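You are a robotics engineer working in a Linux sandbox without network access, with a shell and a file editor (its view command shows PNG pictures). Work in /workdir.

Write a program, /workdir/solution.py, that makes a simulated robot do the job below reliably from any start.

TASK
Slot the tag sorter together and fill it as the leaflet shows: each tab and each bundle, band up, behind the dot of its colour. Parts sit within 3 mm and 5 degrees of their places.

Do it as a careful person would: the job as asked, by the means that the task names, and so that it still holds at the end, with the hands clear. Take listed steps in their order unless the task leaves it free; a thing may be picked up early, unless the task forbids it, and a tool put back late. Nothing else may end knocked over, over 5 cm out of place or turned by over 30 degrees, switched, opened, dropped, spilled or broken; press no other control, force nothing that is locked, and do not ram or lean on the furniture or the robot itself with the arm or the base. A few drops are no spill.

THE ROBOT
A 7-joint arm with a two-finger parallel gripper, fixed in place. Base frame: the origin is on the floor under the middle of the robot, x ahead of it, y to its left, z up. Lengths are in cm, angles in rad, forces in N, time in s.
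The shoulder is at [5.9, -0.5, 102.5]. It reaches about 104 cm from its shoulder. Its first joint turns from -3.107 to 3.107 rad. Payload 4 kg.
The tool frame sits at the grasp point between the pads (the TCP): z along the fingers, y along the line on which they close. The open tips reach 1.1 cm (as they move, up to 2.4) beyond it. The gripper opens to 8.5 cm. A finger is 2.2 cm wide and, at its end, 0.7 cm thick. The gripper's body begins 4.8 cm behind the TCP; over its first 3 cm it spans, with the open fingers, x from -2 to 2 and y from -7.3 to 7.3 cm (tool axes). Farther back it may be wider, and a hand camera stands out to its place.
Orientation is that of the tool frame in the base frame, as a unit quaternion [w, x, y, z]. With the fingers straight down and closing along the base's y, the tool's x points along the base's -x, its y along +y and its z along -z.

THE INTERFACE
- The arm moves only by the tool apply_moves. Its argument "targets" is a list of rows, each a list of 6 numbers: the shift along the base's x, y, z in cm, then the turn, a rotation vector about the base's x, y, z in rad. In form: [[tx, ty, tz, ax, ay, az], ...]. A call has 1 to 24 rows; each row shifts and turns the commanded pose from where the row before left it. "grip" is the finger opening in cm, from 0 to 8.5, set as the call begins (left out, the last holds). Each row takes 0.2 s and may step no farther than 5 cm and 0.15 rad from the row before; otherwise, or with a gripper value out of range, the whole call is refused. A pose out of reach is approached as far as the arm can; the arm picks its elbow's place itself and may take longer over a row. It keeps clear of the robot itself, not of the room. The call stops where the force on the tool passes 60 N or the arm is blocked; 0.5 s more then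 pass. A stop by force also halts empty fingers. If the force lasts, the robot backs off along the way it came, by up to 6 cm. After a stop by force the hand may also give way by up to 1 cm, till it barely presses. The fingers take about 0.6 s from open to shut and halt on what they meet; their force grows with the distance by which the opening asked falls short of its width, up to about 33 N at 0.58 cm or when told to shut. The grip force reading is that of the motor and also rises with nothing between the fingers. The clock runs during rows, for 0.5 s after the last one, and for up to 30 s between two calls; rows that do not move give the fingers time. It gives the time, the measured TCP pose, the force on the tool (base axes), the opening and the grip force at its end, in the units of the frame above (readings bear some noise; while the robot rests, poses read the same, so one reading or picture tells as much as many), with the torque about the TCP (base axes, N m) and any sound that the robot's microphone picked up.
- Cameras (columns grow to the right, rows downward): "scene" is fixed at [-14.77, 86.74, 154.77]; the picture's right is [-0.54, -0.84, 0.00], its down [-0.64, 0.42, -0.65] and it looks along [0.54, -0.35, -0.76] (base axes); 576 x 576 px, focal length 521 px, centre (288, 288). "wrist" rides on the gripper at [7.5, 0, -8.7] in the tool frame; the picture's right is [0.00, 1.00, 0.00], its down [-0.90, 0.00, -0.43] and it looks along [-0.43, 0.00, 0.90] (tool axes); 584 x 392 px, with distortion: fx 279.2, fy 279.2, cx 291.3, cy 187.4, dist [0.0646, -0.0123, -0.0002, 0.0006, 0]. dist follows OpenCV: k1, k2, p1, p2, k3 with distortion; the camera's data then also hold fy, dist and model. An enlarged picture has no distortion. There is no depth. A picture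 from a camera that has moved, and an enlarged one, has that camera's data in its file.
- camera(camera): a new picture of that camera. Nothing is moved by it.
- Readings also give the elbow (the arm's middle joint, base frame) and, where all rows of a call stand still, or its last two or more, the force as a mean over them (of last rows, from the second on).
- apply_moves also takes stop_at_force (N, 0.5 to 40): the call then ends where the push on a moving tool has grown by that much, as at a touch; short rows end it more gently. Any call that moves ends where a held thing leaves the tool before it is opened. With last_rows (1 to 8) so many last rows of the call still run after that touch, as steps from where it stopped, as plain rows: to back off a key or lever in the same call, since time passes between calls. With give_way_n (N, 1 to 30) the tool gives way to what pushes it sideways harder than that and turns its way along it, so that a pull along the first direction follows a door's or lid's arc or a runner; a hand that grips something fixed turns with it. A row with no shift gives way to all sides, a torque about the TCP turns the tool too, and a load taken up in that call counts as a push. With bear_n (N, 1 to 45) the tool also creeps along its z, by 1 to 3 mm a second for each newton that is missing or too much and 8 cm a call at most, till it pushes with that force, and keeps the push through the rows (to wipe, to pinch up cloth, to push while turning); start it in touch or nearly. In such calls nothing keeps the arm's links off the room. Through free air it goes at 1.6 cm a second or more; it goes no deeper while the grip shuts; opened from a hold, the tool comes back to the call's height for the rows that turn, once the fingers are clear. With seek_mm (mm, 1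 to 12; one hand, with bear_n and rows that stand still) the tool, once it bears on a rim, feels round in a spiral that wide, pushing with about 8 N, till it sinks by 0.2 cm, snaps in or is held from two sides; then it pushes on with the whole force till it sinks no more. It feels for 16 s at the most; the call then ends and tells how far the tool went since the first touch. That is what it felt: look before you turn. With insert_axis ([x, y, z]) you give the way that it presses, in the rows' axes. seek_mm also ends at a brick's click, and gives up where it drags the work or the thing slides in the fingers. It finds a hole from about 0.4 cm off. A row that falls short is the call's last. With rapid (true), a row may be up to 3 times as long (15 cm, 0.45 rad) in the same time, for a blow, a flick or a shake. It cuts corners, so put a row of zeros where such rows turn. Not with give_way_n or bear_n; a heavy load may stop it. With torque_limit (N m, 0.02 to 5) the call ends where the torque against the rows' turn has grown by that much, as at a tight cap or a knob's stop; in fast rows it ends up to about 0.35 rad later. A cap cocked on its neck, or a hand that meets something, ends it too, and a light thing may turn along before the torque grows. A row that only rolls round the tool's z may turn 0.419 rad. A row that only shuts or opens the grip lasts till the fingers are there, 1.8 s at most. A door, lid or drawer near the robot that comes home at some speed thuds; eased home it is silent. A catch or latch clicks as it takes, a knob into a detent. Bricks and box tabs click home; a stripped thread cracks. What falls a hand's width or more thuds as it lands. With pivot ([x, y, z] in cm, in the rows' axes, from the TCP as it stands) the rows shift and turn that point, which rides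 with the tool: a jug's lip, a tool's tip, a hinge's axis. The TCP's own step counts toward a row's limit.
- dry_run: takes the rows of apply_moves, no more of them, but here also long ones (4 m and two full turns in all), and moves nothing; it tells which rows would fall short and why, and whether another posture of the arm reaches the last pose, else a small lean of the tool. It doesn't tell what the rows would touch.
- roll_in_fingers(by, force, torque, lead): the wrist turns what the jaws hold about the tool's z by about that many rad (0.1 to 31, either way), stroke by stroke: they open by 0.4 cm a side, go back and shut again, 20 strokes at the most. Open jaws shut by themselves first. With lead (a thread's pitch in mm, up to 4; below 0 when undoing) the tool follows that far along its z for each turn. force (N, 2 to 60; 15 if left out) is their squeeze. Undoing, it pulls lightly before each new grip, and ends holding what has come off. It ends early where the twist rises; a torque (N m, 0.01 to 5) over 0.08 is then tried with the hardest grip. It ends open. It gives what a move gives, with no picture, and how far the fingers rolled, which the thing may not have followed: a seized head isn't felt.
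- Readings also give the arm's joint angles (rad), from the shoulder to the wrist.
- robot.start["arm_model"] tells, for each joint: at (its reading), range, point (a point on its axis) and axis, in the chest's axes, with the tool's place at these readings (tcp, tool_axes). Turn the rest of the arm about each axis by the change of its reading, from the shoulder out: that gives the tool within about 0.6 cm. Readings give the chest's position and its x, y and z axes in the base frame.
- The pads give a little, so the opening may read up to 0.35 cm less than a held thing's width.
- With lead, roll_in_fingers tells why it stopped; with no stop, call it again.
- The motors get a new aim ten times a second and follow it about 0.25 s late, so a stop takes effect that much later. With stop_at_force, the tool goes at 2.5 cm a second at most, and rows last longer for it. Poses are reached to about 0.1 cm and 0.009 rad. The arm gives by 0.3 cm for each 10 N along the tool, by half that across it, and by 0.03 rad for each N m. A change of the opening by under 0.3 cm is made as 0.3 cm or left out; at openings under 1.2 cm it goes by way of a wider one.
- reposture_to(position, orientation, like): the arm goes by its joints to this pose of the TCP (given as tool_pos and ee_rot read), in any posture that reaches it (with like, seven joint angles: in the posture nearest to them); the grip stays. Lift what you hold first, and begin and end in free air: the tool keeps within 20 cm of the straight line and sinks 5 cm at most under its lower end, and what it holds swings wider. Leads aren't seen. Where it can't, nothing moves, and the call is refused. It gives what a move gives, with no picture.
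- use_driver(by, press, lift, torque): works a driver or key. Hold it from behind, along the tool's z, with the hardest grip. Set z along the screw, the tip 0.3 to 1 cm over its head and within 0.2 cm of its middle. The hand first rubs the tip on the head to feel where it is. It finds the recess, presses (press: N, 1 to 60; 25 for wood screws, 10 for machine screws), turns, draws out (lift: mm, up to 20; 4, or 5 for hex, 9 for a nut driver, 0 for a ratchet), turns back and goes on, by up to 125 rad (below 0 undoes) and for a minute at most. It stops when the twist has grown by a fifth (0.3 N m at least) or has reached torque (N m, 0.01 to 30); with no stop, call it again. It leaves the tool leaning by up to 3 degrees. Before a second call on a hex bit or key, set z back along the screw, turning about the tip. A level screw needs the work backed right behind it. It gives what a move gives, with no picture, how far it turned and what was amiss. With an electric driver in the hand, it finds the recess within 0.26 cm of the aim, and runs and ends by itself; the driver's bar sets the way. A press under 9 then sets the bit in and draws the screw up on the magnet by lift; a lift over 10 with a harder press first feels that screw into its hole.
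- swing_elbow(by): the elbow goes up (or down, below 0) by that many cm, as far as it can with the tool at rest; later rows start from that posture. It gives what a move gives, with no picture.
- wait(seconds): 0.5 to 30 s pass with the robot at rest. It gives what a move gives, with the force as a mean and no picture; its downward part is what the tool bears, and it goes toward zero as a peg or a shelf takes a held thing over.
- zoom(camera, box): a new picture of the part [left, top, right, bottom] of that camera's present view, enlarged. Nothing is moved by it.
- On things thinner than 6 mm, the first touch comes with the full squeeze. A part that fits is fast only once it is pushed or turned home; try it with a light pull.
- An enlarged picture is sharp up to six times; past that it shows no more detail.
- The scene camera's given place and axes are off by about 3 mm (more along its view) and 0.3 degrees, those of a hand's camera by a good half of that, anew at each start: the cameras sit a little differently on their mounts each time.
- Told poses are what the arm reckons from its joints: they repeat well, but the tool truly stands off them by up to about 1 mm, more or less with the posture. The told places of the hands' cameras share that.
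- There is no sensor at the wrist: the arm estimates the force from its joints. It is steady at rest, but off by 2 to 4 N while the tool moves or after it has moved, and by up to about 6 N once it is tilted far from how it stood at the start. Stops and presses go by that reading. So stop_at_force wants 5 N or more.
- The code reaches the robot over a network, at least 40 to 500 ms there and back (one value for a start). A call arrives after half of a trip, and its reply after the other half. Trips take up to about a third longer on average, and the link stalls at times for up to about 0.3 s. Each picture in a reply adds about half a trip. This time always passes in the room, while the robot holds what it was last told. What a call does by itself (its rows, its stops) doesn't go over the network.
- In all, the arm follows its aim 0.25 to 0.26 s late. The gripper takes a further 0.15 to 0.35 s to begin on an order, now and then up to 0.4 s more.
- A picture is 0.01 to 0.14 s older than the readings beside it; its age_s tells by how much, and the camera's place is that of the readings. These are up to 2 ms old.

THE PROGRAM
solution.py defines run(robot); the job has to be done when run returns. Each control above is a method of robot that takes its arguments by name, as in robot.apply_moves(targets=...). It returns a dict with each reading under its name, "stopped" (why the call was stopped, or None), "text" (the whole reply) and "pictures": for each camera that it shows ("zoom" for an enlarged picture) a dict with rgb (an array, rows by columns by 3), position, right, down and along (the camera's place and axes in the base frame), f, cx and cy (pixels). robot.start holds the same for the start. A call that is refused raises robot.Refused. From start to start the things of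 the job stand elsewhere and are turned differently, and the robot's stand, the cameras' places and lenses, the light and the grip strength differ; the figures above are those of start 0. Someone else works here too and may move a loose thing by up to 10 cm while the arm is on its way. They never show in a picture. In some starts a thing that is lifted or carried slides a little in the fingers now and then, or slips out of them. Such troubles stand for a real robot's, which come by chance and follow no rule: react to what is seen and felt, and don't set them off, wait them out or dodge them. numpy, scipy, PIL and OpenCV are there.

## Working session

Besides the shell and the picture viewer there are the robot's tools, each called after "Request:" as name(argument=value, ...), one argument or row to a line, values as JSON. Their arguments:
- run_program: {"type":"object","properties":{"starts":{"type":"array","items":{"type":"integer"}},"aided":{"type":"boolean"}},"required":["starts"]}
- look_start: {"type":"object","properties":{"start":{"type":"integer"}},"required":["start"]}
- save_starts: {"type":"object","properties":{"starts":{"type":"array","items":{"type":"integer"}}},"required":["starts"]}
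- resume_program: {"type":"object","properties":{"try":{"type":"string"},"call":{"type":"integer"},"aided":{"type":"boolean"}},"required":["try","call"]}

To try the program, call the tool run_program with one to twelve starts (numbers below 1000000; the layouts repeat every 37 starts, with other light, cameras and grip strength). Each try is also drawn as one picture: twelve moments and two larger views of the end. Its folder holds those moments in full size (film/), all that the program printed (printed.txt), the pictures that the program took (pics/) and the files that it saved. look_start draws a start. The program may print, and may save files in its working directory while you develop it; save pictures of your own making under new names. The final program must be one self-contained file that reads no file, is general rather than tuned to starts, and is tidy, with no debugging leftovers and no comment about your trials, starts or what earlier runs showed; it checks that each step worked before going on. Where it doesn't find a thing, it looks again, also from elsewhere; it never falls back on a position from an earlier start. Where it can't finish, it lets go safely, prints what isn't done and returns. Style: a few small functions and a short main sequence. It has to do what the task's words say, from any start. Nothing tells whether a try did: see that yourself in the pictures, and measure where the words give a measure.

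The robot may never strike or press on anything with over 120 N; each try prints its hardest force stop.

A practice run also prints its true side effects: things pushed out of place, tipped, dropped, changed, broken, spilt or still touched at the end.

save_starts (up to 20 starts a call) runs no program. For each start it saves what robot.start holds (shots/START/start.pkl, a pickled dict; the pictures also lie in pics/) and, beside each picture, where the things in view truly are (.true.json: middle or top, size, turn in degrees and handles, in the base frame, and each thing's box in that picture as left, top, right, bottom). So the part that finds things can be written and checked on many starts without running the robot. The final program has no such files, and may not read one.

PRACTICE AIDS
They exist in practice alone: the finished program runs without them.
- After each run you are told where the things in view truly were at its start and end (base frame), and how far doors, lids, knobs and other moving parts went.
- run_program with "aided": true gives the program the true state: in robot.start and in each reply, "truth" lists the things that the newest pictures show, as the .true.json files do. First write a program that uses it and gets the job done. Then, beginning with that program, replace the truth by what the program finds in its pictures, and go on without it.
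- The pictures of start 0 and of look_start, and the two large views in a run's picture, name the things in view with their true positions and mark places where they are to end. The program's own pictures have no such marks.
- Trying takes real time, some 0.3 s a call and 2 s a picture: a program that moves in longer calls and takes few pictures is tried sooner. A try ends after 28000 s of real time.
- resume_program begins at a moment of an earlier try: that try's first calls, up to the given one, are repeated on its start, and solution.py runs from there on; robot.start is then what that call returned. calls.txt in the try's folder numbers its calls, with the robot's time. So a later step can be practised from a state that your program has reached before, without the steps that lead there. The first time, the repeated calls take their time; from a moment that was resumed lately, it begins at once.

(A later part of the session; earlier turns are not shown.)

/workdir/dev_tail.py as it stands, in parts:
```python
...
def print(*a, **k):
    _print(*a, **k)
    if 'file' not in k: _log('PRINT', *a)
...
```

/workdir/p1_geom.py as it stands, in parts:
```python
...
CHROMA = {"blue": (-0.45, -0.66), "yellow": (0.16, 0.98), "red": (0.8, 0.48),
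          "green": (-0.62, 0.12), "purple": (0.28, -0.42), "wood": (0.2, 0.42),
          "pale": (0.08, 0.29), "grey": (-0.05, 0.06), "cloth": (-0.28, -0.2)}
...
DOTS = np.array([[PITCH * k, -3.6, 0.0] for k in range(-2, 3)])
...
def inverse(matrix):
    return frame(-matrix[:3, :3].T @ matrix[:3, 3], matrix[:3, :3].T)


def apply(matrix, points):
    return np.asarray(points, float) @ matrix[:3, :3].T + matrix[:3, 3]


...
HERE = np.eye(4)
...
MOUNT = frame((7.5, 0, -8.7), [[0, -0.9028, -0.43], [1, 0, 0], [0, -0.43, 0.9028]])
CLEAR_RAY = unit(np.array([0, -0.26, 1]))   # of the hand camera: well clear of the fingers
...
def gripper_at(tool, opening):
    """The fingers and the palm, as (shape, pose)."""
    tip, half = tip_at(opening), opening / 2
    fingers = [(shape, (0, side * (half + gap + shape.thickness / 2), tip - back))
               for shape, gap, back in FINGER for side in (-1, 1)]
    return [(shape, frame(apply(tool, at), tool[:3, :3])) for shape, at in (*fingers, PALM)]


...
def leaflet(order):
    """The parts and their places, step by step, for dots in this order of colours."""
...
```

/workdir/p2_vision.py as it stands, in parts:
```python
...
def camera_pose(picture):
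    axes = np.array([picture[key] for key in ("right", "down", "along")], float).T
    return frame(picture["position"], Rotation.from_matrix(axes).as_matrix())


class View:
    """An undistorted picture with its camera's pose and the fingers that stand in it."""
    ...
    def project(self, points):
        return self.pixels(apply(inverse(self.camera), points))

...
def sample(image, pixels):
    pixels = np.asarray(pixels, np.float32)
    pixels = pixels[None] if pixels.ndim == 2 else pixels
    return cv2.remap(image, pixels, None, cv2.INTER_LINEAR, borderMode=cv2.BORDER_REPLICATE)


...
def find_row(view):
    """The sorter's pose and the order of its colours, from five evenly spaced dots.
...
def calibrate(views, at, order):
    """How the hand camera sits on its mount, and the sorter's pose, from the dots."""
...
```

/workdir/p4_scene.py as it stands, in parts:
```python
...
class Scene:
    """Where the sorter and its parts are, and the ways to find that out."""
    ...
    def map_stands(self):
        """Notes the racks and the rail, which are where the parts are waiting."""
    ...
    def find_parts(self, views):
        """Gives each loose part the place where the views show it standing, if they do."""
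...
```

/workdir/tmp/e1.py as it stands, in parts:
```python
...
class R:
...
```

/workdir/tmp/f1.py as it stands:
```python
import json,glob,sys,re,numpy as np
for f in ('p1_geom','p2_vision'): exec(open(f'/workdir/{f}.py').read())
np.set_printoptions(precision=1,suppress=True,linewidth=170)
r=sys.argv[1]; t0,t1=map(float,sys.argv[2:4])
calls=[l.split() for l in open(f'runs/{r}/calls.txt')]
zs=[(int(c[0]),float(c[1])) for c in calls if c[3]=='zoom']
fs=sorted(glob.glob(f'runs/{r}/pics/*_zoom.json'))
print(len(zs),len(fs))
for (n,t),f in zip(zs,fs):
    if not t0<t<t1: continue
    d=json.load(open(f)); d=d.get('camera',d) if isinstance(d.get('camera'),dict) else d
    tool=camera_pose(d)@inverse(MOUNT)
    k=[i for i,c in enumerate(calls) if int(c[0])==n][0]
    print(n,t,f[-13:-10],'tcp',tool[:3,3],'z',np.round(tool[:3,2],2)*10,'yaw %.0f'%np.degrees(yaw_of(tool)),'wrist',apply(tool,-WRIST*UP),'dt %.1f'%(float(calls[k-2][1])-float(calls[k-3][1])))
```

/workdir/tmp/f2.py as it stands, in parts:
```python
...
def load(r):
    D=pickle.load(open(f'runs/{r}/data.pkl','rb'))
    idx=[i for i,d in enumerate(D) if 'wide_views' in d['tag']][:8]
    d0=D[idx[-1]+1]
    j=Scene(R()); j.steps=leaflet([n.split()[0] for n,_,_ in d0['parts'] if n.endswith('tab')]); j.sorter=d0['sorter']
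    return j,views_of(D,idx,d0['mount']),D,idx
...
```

```bash
cd /workdir && cp solution.py bak2/solution_run036.py
python3 tmp/f1.py 036_start94 0 1150 | cut -c1-75 | awk 'NR>14' | awk '{printf "%s ", $0; if(NR%2==0) print ""}' | sed 's/  */ /g' | cut -c1-140 | head -70
```

```text
46 53.3 054 tcp [19.5 72.7 98. ] z [-0.9 2.4 -9.7] yaw 63 wrist [ 22.4 65 49 61.5 058 tcp [39.8 53.6 89.8] z [ 2.4 2.4 -9.4] yaw 135 wrist [
52 64.0 061 tcp [42.4 56.2 90.5] z [ 0. -0.1 -10. ] yaw 135 wrist [ 42.3 62 77.0 074 tcp [32.8 51.8 83.4] z [ -0. -0. -10.] yaw 135 wrist [ 
74 93.3 088 tcp [32.3 46.1 89.5] z [ 2.8 2.8 -9.2] yaw 135 wrist [ 23.7 3 77 96.0 092 tcp [42.5 56.2 89.7] z [ 2.6 2.6 -9.3] yaw 135 wrist [
80 99.0 095 tcp [45.1 58.7 90.4] z [ 0.2 0.3 -10. ] yaw 135 wrist [ 44.6 93 117.5 000 tcp [15.5 54.3 92.1] z [ 0.4 2.4 -9.7] yaw 81 wrist [ 
96 120.3 003 tcp [13.7 51.6 90.6] z [ 2.6 4.4 -8.6] yaw 140 wrist [ 5.5 99 123.8 006 tcp [11.2 58.6 92.6] z [ 4. 0.3 -9.2] yaw 135 wrist [ -
102 127.5 009 tcp [16.6 61.8 93.5] z [-0.3 -2. -9.8] yaw 80 wrist [ 17.5 105 130.4 012 tcp [21.8 63.8 91.7] z [-5.4 2. -8.2] yaw 32 wrist [ 
108 133.9 015 tcp [15.9 58.7 90.9] z [-2.3 5. -8.4] yaw 26 wrist [ 23. 111 163.9 018 tcp [13.1 59.9 91.9] z [ 0.4 3.6 -9.3] yaw 84 wrist [ 1
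114 166.9 021 tcp [10.1 59.2 91. ] z [ 3.4 4.4 -8.3] yaw 141 wrist [ -0.3 117 170.7 024 tcp [ 5.6 65.5 91.7] z [ 5.7 0.8 -8.2] yaw 135 wrist
120 174.4 027 tcp [13.8 66.7 94.1] z [ -0. -0.4 -10. ] yaw 84 wrist [ 13. 123 177.1 030 tcp [32.7 68.1 92.3] z [-3.3 2.8 -9. ] yaw 19 wrist 
126 181.1 033 tcp [27.6 64.1 90.6] z [-0.4 5.1 -8.6] yaw 14 wrist [ 28.9 129 189.4 036 tcp [27.2 67.2 92.2] z [ 0.7 2.4 -9.7] yaw 73 wrist [
132 192.4 039 tcp [25.1 64.8 90.6] z [ 3.2 4. -8.6] yaw 132 wrist [ 15.2 135 196.0 042 tcp [23.3 70.9 92.2] z [ 4.2 0.4 -9.1] yaw 127 wrist 
138 199.5 045 tcp [27.9 69.3 92.9] z [ 0.4 1.2 -9.9] yaw 73 wrist [ 26.7 141 202.5 049 tcp [32.4 43.4 92.5] z [-3.1 2.5 -9.2] yaw 10 wrist [
144 206.1 052 tcp [26.3 39. 90.7] z [ 0.3 5.1 -8.6] yaw 6 wrist [ 25.3 2 147 236.6 055 tcp [26.4 42.1 92.2] z [ 1.1 2.2 -9.7] yaw 65 wrist [
150 239.4 058 tcp [24. 40. 90.6] z [ 3.7 3.5 -8.6] yaw 124 wrist [ 12.5 153 243.2 061 tcp [23.5 47.5 92.6] z [ 3.9 -0.8 -9.2] yaw 120 wrist 
156 246.9 064 tcp [30.1 50. 93.4] z [-1. -2.2 -9.7] yaw 65 wrist [ 33.3 159 249.7 067 tcp [44.6 56. 92.6] z [-2.9 2.8 -9.2] yaw 5 wrist [ 53
162 253.4 070 tcp [38.1 52. 90.7] z [ 0.8 5.1 -8.6] yaw 1 wrist [ 35.8 3 172 272.4 073 tcp [38.5 55.2 92.2] z [ 1.3 2.1 -9.7] yaw 60 wrist [
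180 285.5 076 tcp [35.9 53.3 90.6] z [ 4. 3.2 -8.6] yaw 119 wrist [ 23.4 190 300.4 079 tcp [36.1 60.7 92.6] z [ 3.9 -1.1 -9.2] yaw 115 wrist
203 317.9 082 tcp [40.8 59. 93.4] z [ -0. -0.1 -10. ] yaw 60 wrist [ 40. 206 321.5 085 tcp [43.3 29.9 92.6] z [-2.1 3.5 -9.1] yaw -10 wrist 
209 323.9 088 tcp [36.1 27.8 90.6] z [ 2. 4.7 -8.6] yaw -14 wrist [ 29.8 219 337.4 091 tcp [37.2 30.7 92.2] z [ 1.8 1.7 -9.7] yaw 45 wrist [
231 353.5 095 tcp [34.3 29.5 90.6] z [ 4.7 2. -8.6] yaw 104 wrist [ 19.7 234 358.1 098 tcp [36.4 36.8 92.5] z [ 3.4 -2. -9.2] yaw 100 wrist 
237 360.6 101 tcp [43.4 36.9 93.4] z [-1.7 -1.8 -9.7] yaw 45 wrist [ 48.8 247 374.8 104 tcp [56.1 42.7 92.5] z [-2.1 3.4 -9.2] yaw -10 wrist
257 389.5 107 tcp [48.9 40.5 90.6] z [ 2. 4.7 -8.6] yaw -14 wrist [ 42.6 260 394.1 110 tcp [50. 43.5 92.2] z [ 1.8 1.8 -9.7] yaw 45 wrist [ 
263 396.5 113 tcp [47. 42.3 90.6] z [ 4.7 2. -8.6] yaw 104 wrist [ 32.4 275 413.0 116 tcp [49.1 49.5 92.5] z [ 3.4 -2. -9.2] yaw 100 wrist [
278 415.7 119 tcp [53.7 47.3 93.5] z [ -0.4 -0.5 -10. ] yaw 45 wrist [ 54. 281 419.4 111 tcp [45.4 56.3 92.6] z [-2.9 2.8 -9.2] yaw 5 wrist 
284 423.3 122 tcp [54.1 17.1 92.6] z [-0.8 3.9 -9.2] yaw -29 wrist [ 56.6 287 426.0 125 tcp [46.6 17.6 90.6] z [ 3.5 3.7 -8.6] yaw -33 wrist
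290 429.5 128 tcp [48.7 20. 92.2] z [ 2.2 1. -9.7] yaw 25 wrist [ 41.7 293 447.3 131 tcp [45.4 19.8 90.6] z [ 5.2 0.3 -8.6] yaw 84 wrist [ 2
296 450.1 134 tcp [49.8 25.9 92.6] z [ 2.5 -3.1 -9.2] yaw 80 wrist [ 41.9 299 453.8 137 tcp [56.5 23.7 93.4] z [-2.2 -1.1 -9.7] yaw 25 wrist
302 457.5 141 tcp [67.4 29.8 92.6] z [-1.2 3.8 -9.2] yaw -24 wrist [ 71. 305 460.7 144 tcp [59.8 29.7 90.6] z [ 3.2 4. -8.6] yaw -28 wrist [
308 464.7 147 tcp [61.6 32.2 92.2] z [ 2.1 1.2 -9.7] yaw 30 wrist [ 55.1 311 471.1 150 tcp [58.5 31.7 90.7] z [ 5.1 0.7 -8.6] yaw 89 wrist [
314 473.9 153 tcp [62.3 38.2 92.6] z [ 2.8 -2.9 -9.1] yaw 85 wrist [ 53.5 317 477.4 156 tcp [65.4 34.4 93.4] z [ -0. -0.1 -10. ] yaw 30 wris
320 481.1 115 tcp [39. 52.4 90.6] z [ 0.8 5.1 -8.6] yaw 1 wrist [ 36.6 3 323 483.8 161 tcp [ 2.7 70.2 98.6] z [ 1.1 1.2 -9.9] yaw 63 wrist [
326 487.4 164 tcp [19. 54.4 98.6] z [ 1.1 1.1 -9.9] yaw 63 wrist [ 15.7 329 506.2 167 tcp [36.1 37.6 98.6] z [ 1.1 1.1 -9.9] yaw 63 wrist [ 
332 509.0 170 tcp [52.4 21.3 98.6] z [ 1.1 1. -9.9] yaw 63 wrist [ 48.9 335 512.7 173 tcp [60. 37.1 99.1] z [ -0.1 -0.6 -10. ] yaw 62 wrist 
338 516.4 176 tcp [46.8 50.6 99.2] z [ -0.6 -0.3 -10. ] yaw 63 wrist [ 48. 341 519.1 179 tcp [32.8 62.3 98.9] z [ -0.6 0.7 -10. ] yaw 63 wri
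344 523.0 182 tcp [19.3 72.7 98.1] z [-1. 2.4 -9.7] yaw 63 wrist [ 22.4 354 540.6 185 tcp [ -1. 67.1 103.6] z [ 1.1 1.2 -9.9] yaw 63 wrist [
367 561.5 188 tcp [ 15.3 51.1 103.6] z [ 1.1 1.1 -9.9] yaw 63 wrist [ 11. 370 566.1 118 tcp [39.3 55.6 92.3] z [ 1.2 2.2 -9.7] yaw 59 wrist 
373 568.6 191 tcp [ 32.3 34.3 103.6] z [ 1.1 1.1 -9.9] yaw 63 wrist [ 28. 386 586.0 194 tcp [ 48.6 18.1 103.6] z [ 1.1 1.1 -9.9] yaw 63 wris
389 588.8 197 tcp [ 61. 39.6 103.9] z [ 1. 0.2 -10. ] yaw 63 wrist [ 392 592.3 200 tcp [ 48.6 52.1 103.9] z [ 0.3 0.8 -10. ] yaw 63 wrist [ 
395 595.8 203 tcp [ 35.6 63.3 103.5] z [-0.1 1.8 -9.8] yaw 63 wrist [ 35. 398 598.5 206 tcp [ 22.9 73.4 102.2] z [-0.7 3.3 -9.4] yaw 63 wris
401 602.1 210 tcp [ 8.8 70.7 92.6] z [-3.9 0.9 -9.2] yaw 38 wrist [ 20.9 404 615.5 213 tcp [ 5.4 64. 90.7] z [-2.1 4.7 -8.6] yaw 33 wrist [ 
407 618.4 216 tcp [ 3.9 66.9 92.3] z [-0.1 2.4 -9.7] yaw 92 wrist [ 4.4 410 622.1 219 tcp [ 2.8 63.9 90.6] z [ 1.7 4.8 -8.6] yaw 151 wrist [
413 625.8 222 tcp [-1. 70.2 92.6] z [ 3.8 1.1 -9.2] yaw 147 wrist [-12.9 416 628.4 225 tcp [ 3.8 70.2 93.2] z [ -0. 0.5 -10. ] yaw 92 wrist 
419 632.3 228 tcp [20.4 78.1 90.9] z [-3.5 3.9 -8.5] yaw 31 wrist [ 31.1 422 638.8 122 tcp [36.6 53.7 90.7] z [ 4.1 3.1 -8.6] yaw 118 wrist 
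425 641.4 231 tcp [16.7 76.7 90.5] z [-1.4 4.9 -8.6] yaw 25 wrist [ 20.9 428 647.0 234 tcp [15.5 78.6 91.7] z [ 0.4 3.1 -9.5] yaw 83 wrist [
431 649.9 237 tcp [14.1 76.9 90.6] z [ 2.5 4.5 -8.6] yaw 142 wrist [ 6.5 434 653.4 240 tcp [10.7 79.2 91. ] z [ 4.3 3.1 -8.5] yaw 136 wrist 
437 656.9 243 tcp [15.5 78.6 91.7] z [ 0.4 3.1 -9.5] yaw 84 wrist [ 14.3 440 660.3 246 tcp [20.9 57.2 92.6] z [-3.7 1.5 -9.2] yaw 26 wrist [
443 663.9 249 tcp [16.2 51.3 90.6] z [-1.1 5. -8.6] yaw 22 wrist [ 19.6 446 677.9 252 tcp [15.4 54.3 92.2] z [ 0.4 2.4 -9.7] yaw 81 wrist [ 
449 680.7 255 tcp [13.7 51.6 90.6] z [ 2.6 4.4 -8.6] yaw 139 wrist [ 5.6 452 684.6 258 tcp [11.1 58.7 92.5] z [ 4. 0.3 -9.2] yaw 135 wrist [
455 688.4 125 tcp [36.9 61.2 92.6] z [ 3.9 -1.1 -9.1] yaw 114 wrist [ 24.9 458 691.0 261 tcp [16.6 61.9 93.5] z [-0.3 -1.9 -9.8] yaw 81 wris
461 694.7 264 tcp [21.7 63.8 91.6] z [-5.4 2. -8.1] yaw 32 wrist [ 38.5 464 700.2 268 tcp [15.9 58.7 90.9] z [-2.3 5. -8.4] yaw 26 wrist [ 2
467 703.3 271 tcp [13.2 59.8 91.8] z [ 0.4 3.6 -9.3] yaw 84 wrist [ 11.8 470 706.7 274 tcp [10.2 59.2 91. ] z [ 3.4 4.4 -8.3] yaw 141 wrist 
473 709.8 277 tcp [ 5.6 65.4 91.7] z [ 5.8 0.8 -8.1] yaw 135 wrist [-12.3 476 712.9 280 tcp [13.9 66.7 94. ] z [ -0.1 -0.4 -10. ] yaw 84 wri
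479 715.8 283 tcp [32.7 68.1 92.3] z [-3.2 2.7 -9.1] yaw 19 wrist [ 42.7 482 718.7 286 tcp [27.6 64.1 90.6] z [-0.4 5.1 -8.6] yaw 14 wrist [
485 721.6 289 tcp [27.3 67.2 92.2] z [ 0.7 2.3 -9.7] yaw 73 wrist [ 25.1 488 729.3 128 tcp [41.4 59.1 93.4] z [ 0. 0. -10.] yaw 59 wrist [ 4
491 731.8 292 tcp [25.2 64.7 90.6] z [ 3.2 3.9 -8.6] yaw 131 wrist [ 15.1 494 737.1 295 tcp [23.2 70.9 92.3] z [ 4.2 0.5 -9.1] yaw 127 wrist
497 740.1 298 tcp [27.8 69.3 93. ] z [ 0.4 1.1 -9.9] yaw 73 wrist [ 26.5 500 743.6 301 tcp [32.4 43.4 92.6] z [-3.1 2.5 -9.2] yaw 10 wrist [
503 747.1 304 tcp [26.4 39. 90.6] z [ 0.3 5.1 -8.6] yaw 6 wrist [ 25.3 2 506 750.1 307 tcp [26.4 42.1 92.2] z [ 1. 2.2 -9.7] yaw 65 wrist [ 
509 753.8 310 tcp [24. 40. 90.6] z [ 3.8 3.5 -8.6] yaw 123 wrist [ 12.3 512 768.3 313 tcp [23.5 47.5 92.6] z [ 3.9 -0.8 -9.2] yaw 120 wrist 
515 771.1 316 tcp [30.1 50. 93.5] z [-1. -2.3 -9.7] yaw 65 wrist [ 33.1 518 774.9 319 tcp [44.6 55.9 92.5] z [-2.9 2.8 -9.2] yaw 5 wrist [ 5
521 778.6 323 tcp [38.2 52. 90.6] z [ 0.8 5.1 -8.6] yaw 1 wrist [ 35.9 3 524 781.9 326 tcp [38.5 55.2 92.2] z [ 1.3 2.1 -9.7] yaw 60 wrist [
527 786.5 329 tcp [36.1 53.2 90.6] z [ 4. 3.1 -8.6] yaw 118 wrist [ 23.6 530 793.8 132 tcp [47.8 54.3 92.6] z [-4.2 4. -8.2] yaw 8 wrist [ 6
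533 797.1 332 tcp [36.1 60.8 92.6] z [ 3.8 -1.1 -9.2] yaw 115 wrist [ 24.2 543 812.0 335 tcp [40.8 59. 93.5] z [ -0. -0.1 -10. ] yaw 60 wris
555 832.0 338 tcp [43.3 29.9 92.6] z [-2. 3.4 -9.2] yaw -10 wrist [ 49.7 558 837.4 341 tcp [36.1 27.8 90.6] z [ 2. 4.7 -8.6] yaw -14 wrist [
561 840.0 344 tcp [37.2 30.7 92.2] z [ 1.8 1.7 -9.7] yaw 45 wrist [ 31.8 571 855.5 347 tcp [34.3 29.6 90.6] z [ 4.7 2. -8.6] yaw 104 wrist [
582 870.5 350 tcp [36.3 36.8 92.5] z [ 3.4 -2.1 -9.2] yaw 100 wrist [ 25.8 585 875.3 353 tcp [43.3 36.9 93.5] z [-1.7 -1.7 -9.7] yaw 45 wris
588 878.5 356 tcp [56.1 42.7 92.6] z [-2.1 3.4 -9.2] yaw -9 wrist [ 62.6 591 881.9 359 tcp [48.8 40.6 90.7] z [ 2. 4.7 -8.6] yaw -14 wrist [
594 885.0 135 tcp [40.3 51.9 91.9] z [-0. 5.5 -8.4] yaw 2 wrist [ 40.5 3 597 888.1 362 tcp [49.9 43.4 92.2] z [ 1.8 1.7 -9.7] yaw 45 wrist [
600 891.8 365 tcp [47. 42.3 90.5] z [ 4.7 2.1 -8.6] yaw 104 wrist [ 32.4 603 895.5 368 tcp [49. 49.5 92.5] z [ 3.5 -2.1 -9.2] yaw 100 wrist 
606 898.5 371 tcp [53.6 47.3 93.5] z [ -0.4 -0.4 -10. ] yaw 45 wrist [ 54. 609 905.7 375 tcp [54.2 17.1 92.5] z [-0.8 3.9 -9.2] yaw -29 wris
612 909.6 378 tcp [46.6 17.5 90.6] z [ 3.5 3.8 -8.6] yaw -34 wrist [ 35.9 615 912.9 381 tcp [48.7 19.9 92.2] z [ 2.2 1. -9.7] yaw 25 wrist [
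```

View /workdir/runs/036_start94/film.png

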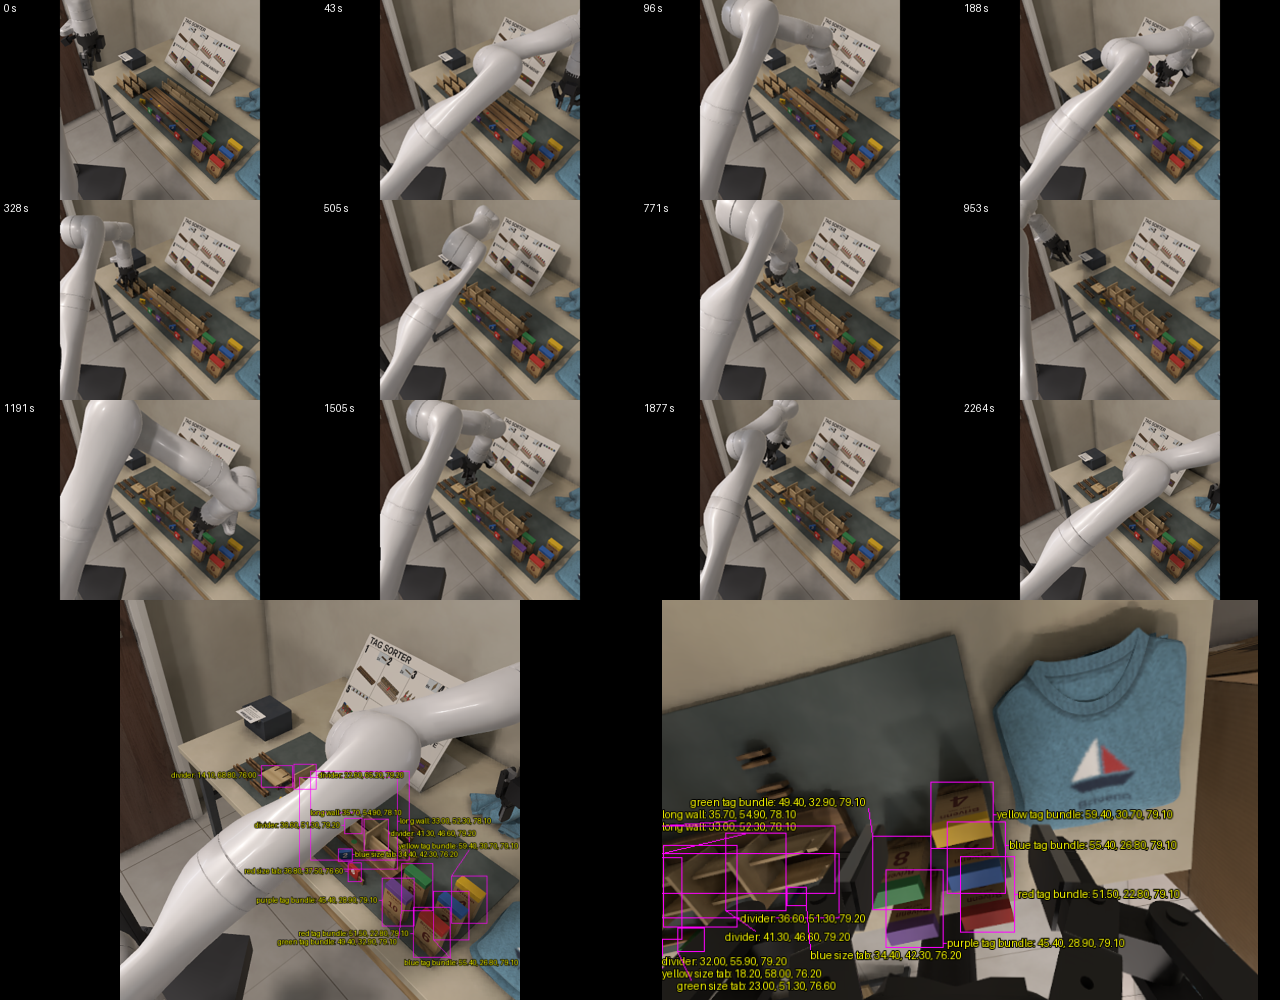

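```bash
cd /workdir && cat > tmp/g0.py <<'E'
# offline loader for CLEAN runs
import sys,json,glob
args=sys.argv[1:]; sys.argv=sys.argv[:1]
exec(open('/workdir/tmp/e1.py').read().split("if __name__")[0])
def zooms(r):
    fs=sorted(glob.glob(f'runs/{r}/pics/*_zoom.json'),key=lambda f:int(f.split('/')[-1].split('_')[0]))
    ts=[float(l.split()[1]) for l in open(f'runs/{r}/calls.txt') if l.split()[3]=='zoom']
    return fs,ts
def raw(f,cast=None,fix=HERE,w=2.0):
    d=json.load(open(f)); d['rgb']=cv2.imread(f[:-4]+'png')[...,::-1]; cam=camera_pose(d)
    return View(d,cam@fix,gripper_at(cam@inverse(MOUNT),w),cast)
def scene_of(r):
    fs,ts=zooms(r); j=Scene(R()); v0=raw(fs[0]); j.sorter,j.order=find_row(v0)
    wood=v0.project(apply(j.sorter,DOTS*(1,0,0))); cast=v0.cast+np.median(sample(v0.chroma,wood)[0],0)-CHROMA['wood']
    fix,j.sorter=calibrate([raw(f,cast) for f in fs[:14]],j.sorter,j.order)
    j.steps=leaflet(j.order); j.find_parts([raw(f,cast,fix) for f in fs[6:14]]); j.map_stands()
    return j,fs,ts,cast,fix
E
cat > tmp/g1.py <<'E'
exec(open('/workdir/tmp/g0.py').read())
j,fs,ts,cast,fix=scene_of('036_start94')
pickle.dump((j.sorter,j.order,[p.at for p in j.parts],cast,fix),open('tmp/s94.pkl','wb'))
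print('truth uv',apply(inverse(j.mat),[14.1,68.8,76.0]))
out=[]
for i,(f,t) in enumerate(zip(fs,ts)):
    if 590<t<1130:
        d=json.load(open(f)); cam=camera_pose(d); ray=cam[:3,:3]@CLEAR_RAY
        hit=cam[:3,3]+ray*(j.mat[2,3]+1-cam[2,3])/ray[2]
        out.append('%d t%.0f %s f%.0f'%(i,t,np.round(apply(inverse(j.mat),hit)[:2]).astype(int),d['f']))
print('; '.join(out))
E
python3 tmp/g1.py
```

```text
truth uv [-25.29  -3.11   1.24]
88 t592 [-24  -1] f286; 89 t596 [-24  -1] f286; 90 t598 [-24  -1] f286; 91 t602 [-24  -1] f286; 92 t616 [-25  -4] f844; 93 t618 [-25  -3] f800; 94 t622 [-25  -3] f711; 95 t626 [-25  -3] f776; 96 t628 [-25  -3] f835; 97 t632 [-25  -3] f710; 98 t639 [-24   1] f655; 99 t641 [-24  -1] f656; 100 t647 [-24  -1] f286; 101 t650 [-25  -1] f286; 102 t653 [-24  -1] f286; 103 t657 [-24  -1] f286; 104 t660 [-24  -1] f286; 105 t664 [-24  -1] f286; 106 t678 [-25  -4] f844; 107 t681 [-25  -3] f797; 108 t685 [-25  -3] f708; 109 t688 [-25  -3] f778; 110 t691 [-25  -3] f841; 111 t695 [-25  -3] f711; 112 t700 [-35  -5] f286; 113 t703 [-12  -5] f286; 114 t707 [12 -5] f286; 115 t710 [35 -5] f286; 116 t713 [30  7] f286; 117 t716 [10  7] f286; 118 t719 [-10   7] f286; 119 t722 [-30   7] f286; 120 t729 [-32  -3] f657; 121 t732 [-32  -5] f656; 122 t737 [-33  -5] f286; 123 t740 [-33  -5] f286; 124 t744 [-33  -5] f286; 125 t747 [-33  -5] f286; 126 t750 [-33  -5] f286; 127 t754 [-33  -5] f286; 128 t768 [-25  -3] f844; 129 t771 [-25  -3] f799; 130 t775 [-25  -3] f711; 131 t779 [-25  -3] f778; 132 t782 [-25  -3] f834; 133 t786 [-25  -4] f709; 134 t794 [-32  -3] f654; 135 t797 [-33  -5] f658; 136 t812 [3 5] f286; 137 t832 [3 1] f286; 138 t837 [-32   1] f672; 139 t840 [-33   0] f654; 140 t856 [10  6] f286; 141 t870 [10  1] f286; 142 t875 [-35  -5] f286; 143 t878 [-12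  -5] f286; 144 t882 [12 -5] f286; 145 t885 [35 -5] f286; 146 t888 [30  7] f286; 147 t892 [10  7] f286; 148 t896 [-10   7] f286; 149 t898 [-30   7] f286; 150 t906 [-35 -10] f286; 151 t910 [-12 -10] f286; 152 t913 [ 12 -10] f286; 153 t916 [ 35 -10] f286; 154 t919 [30 12] f286; 155 t922 [10 12] f286; 156 t926 [-10  12] f286; 157 t930 [-30  12] f286; 158 t938 [-36  -7] f286; 159 t941 [-36  -7] f286; 160 t945 [-36  -7] f286; 161 t949 [-36  -7] f286; 162 t953 [-36  -7] f286; 163 t958 [-36  -7] f286; 164 t978 [-36  11] f286; 165 t981 [-36  11] f286; 166 t984 [-36  11] f286; 167 t988 [-36  11] f286; 168 t990 [-36  11] f286; 169 t994 [-36  11] f286; 170 t1012 [-18  -7] f286; 171 t1015 [-18  -7] f286; 172 t1019 [-18  -7] f286; 173 t1023 [-18  -7] f286; 174 t1026 [-18  -7] f286; 175 t1029 [-18  -7] f286; 176 t1044 [-26  -3] f844; 177 t1047 [-25  -3] f800; 178 t1051 [-25  -3] f710; 179 t1055 [-25  -3] f766; 180 t1058 [-25  -3] f839; 181 t1062 [-25  -3] f712; 182 t1069 [-18  11] f286; 183 t1072 [-18  11] f286; 184 t1075 [-18  11] f286; 185 t1079 [-18  11] f286; 186 t1082 [-18  11] f286; 187 t1086 [-18  11] f286; 188 t1110 [ 0 -7] f286; 189 t1113 [ 0 -7] f286; 190 t1116 [ 0 -7] f286; 191 t1120 [ 0 -7] f286; 192 t1122 [ 0 -7] f286; 193 t1126 [ 0 -7] f286
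```

```bash
cd /workdir && cmp solution.py bak2/solution_run036.py && echo same && wc -l p*.py && cat tmp/g0.py && grep -n "def hunt" -A75 p4_scene.py
```

```text
same
  328 p1_geom.py
  449 p2_vision.py
  193 p3_arm.py
  278 p4_scene.py
  152 p5_plan.py
  246 p6_job.py
   11 pv.py
 1657 total
# offline loader for CLEAN runs
import sys,json,glob
args=sys.argv[1:]; sys.argv=sys.argv[:1]
exec(open('/workdir/tmp/e1.py').read().split("if __name__")[0])
def zooms(r):
    fs=sorted(glob.glob(f'runs/{r}/pics/*_zoom.json'),key=lambda f:int(f.split('/')[-1].split('_')[0]))
    ts=[float(l.split()[1]) for l in open(f'runs/{r}/calls.txt') if l.split()[3]=='zoom']
    return fs,ts
def raw(f,cast=None,fix=HERE,w=2.0):
    d=json.load(open(f)); d['rgb']=cv2.imread(f[:-4]+'png')[...,::-1]; cam=camera_pose(d)
    return View(d,cam@fix,gripper_at(cam@inverse(MOUNT),w),cast)
def scene_of(r):
    fs,ts=zooms(r); j=Scene(R()); v0=raw(fs[0]); j.sorter,j.order=find_row(v0)
    wood=v0.project(apply(j.sorter,DOTS*(1,0,0))); cast=v0.cast+np.median(sample(v0.chroma,wood)[0],0)-CHROMA['wood']
    fix,j.sorter=calibrate([raw(f,cast) for f in fs[:14]],j.sorter,j.order)
    j.steps=leaflet(j.order); j.find_parts([raw(f,cast,fix) for f in fs[6:14]]); j.map_stands()
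    return j,fs,ts,cast,fix
206:    def hunt(self, part, point):
207-        """The part's pose, however it has fallen, or None if it is not near the point."""
208-        solids = self.solids([part])
209-        centre = self.mat @ pose(apply(inverse(self.mat), point) * (1, 1, 0))
210-        views = self.views_round(apply(centre, UP))
211-        for quality, at in find_fallen(part, views, centre, solids, self.rng):
212-            corners = apply(at, part.kind.shape.corners)
213-            if quality > (0.7 if part.colour else 0.79) and is_clear(corners.mean(0), solids, 0.15):
214-                views += self.views_round(corners.mean(0), 1.5, corners)
215-                quality, at = best_way_up(part, at, views, solids)
216-                return self.facing(at) if quality > 0.68 else None
217-        return None
218-
219-    def sightings(self, part):
220-        """Ever wider searches for the part; each gives its pose, or None."""
221-        last, near = part.at, part.near
222-        if near is not None:
223-            yield self.hunt(part, near)
224-        if last is not None:
225-            yield self.measure(part, last)
226-            near = last[:3, 3] if near is None else near
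227-            yield self.hunt(part, last[:3, 3])
228-        for shift in (0, 5):
229-            views = self.wide_views(shift)
230-            if not self.track(views):
231-                self.regain()
232-            self.find_parts(views)
233-            if part.at is not None:
234-                yield self.measure(part, part.at)
235-        places = apply(self.mat, list(itertools.product(range(-36, 37, 18), (-7, 11), [0])))
236-        for place in sorted(places, key=lambda p: 0 if near is None else np.linalg.norm(p - near)):
237-            yield self.hunt(part, place)
238-
239-    def locate(self, part):
240-        part.at = next((at for at in self.sightings(part) if at is not None), None)
241-        if part.at is None:
242-            raise Trouble(f"the {part} is not to be found")
243-        part.seated = self.sits(part, part.at)
244-        if part.near is not None or not is_upright(part.at):
245-            part.near = part.middle
246-
247-    # -- checking
248-
249-    def sits(self, part, at):
250-        middle = pose(part.kind.shape.middle)
251-        error = offset(self.goal(part) @ middle, at @ middle)
252-        return np.linalg.norm(error[:3]) < 0.25 and np.linalg.norm(error[3:]) < 0.07
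253-
254-    def confirm(self, part, views):
255-        """Sees whether the part is in its place, with a closer look if the views leave a doubt."""
256-        goal, half_way = self.goal(part), part.kind.entry / 2
257-        at, quality = fit([(part.kind.shape, HERE)], goal, views, (0.3, 0.3, 0, 0, 0, 0),
258-                          (0.3, 0.3, 0.02, 0.01, 0.005, 0.03), self.solids([part]))
259-        if quality < 0.7 or np.linalg.norm(offset(goal, at)[:3]) > 0.18:
260-            at = self.measure(part, goal)
261-            if at is None:
262-                at = self.measure(part, raised(goal, half_way), half_way + 0.3)
263-        part.at, part.seated = at, at is not None and self.sits(part, at)
264-
265-    def inspect(self, part):
266-        yaw, tilt = yaw_of(self.goal(part)), 0.4 * self.sorter[:3, 0]
267-        views = [self.view(self.goal(part)[:3, 3] - 2 * UP, yaw, 20, tilt)]
268-        if not self.track(views, [(part.kind.shape, self.goal(part))]):
269-            self.regain()
270-        self.confirm(part, views)
271-
272-    def inspect_all(self):
273-        views = [self.view(apply(self.sorter, (x, 0, 4)), self.ahead, 26, tilt * self.sorter[:3, 0])
274-                 for x, tilt in ((-11, 0.45), (0, 0.45), (11, 0.45), (11, 0), (0, 0), (-11, 0))]
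275-        if not self.track(views):
276-            self.regain()
277-        for part in self.parts:
278-            self.confirm(part, views)
```

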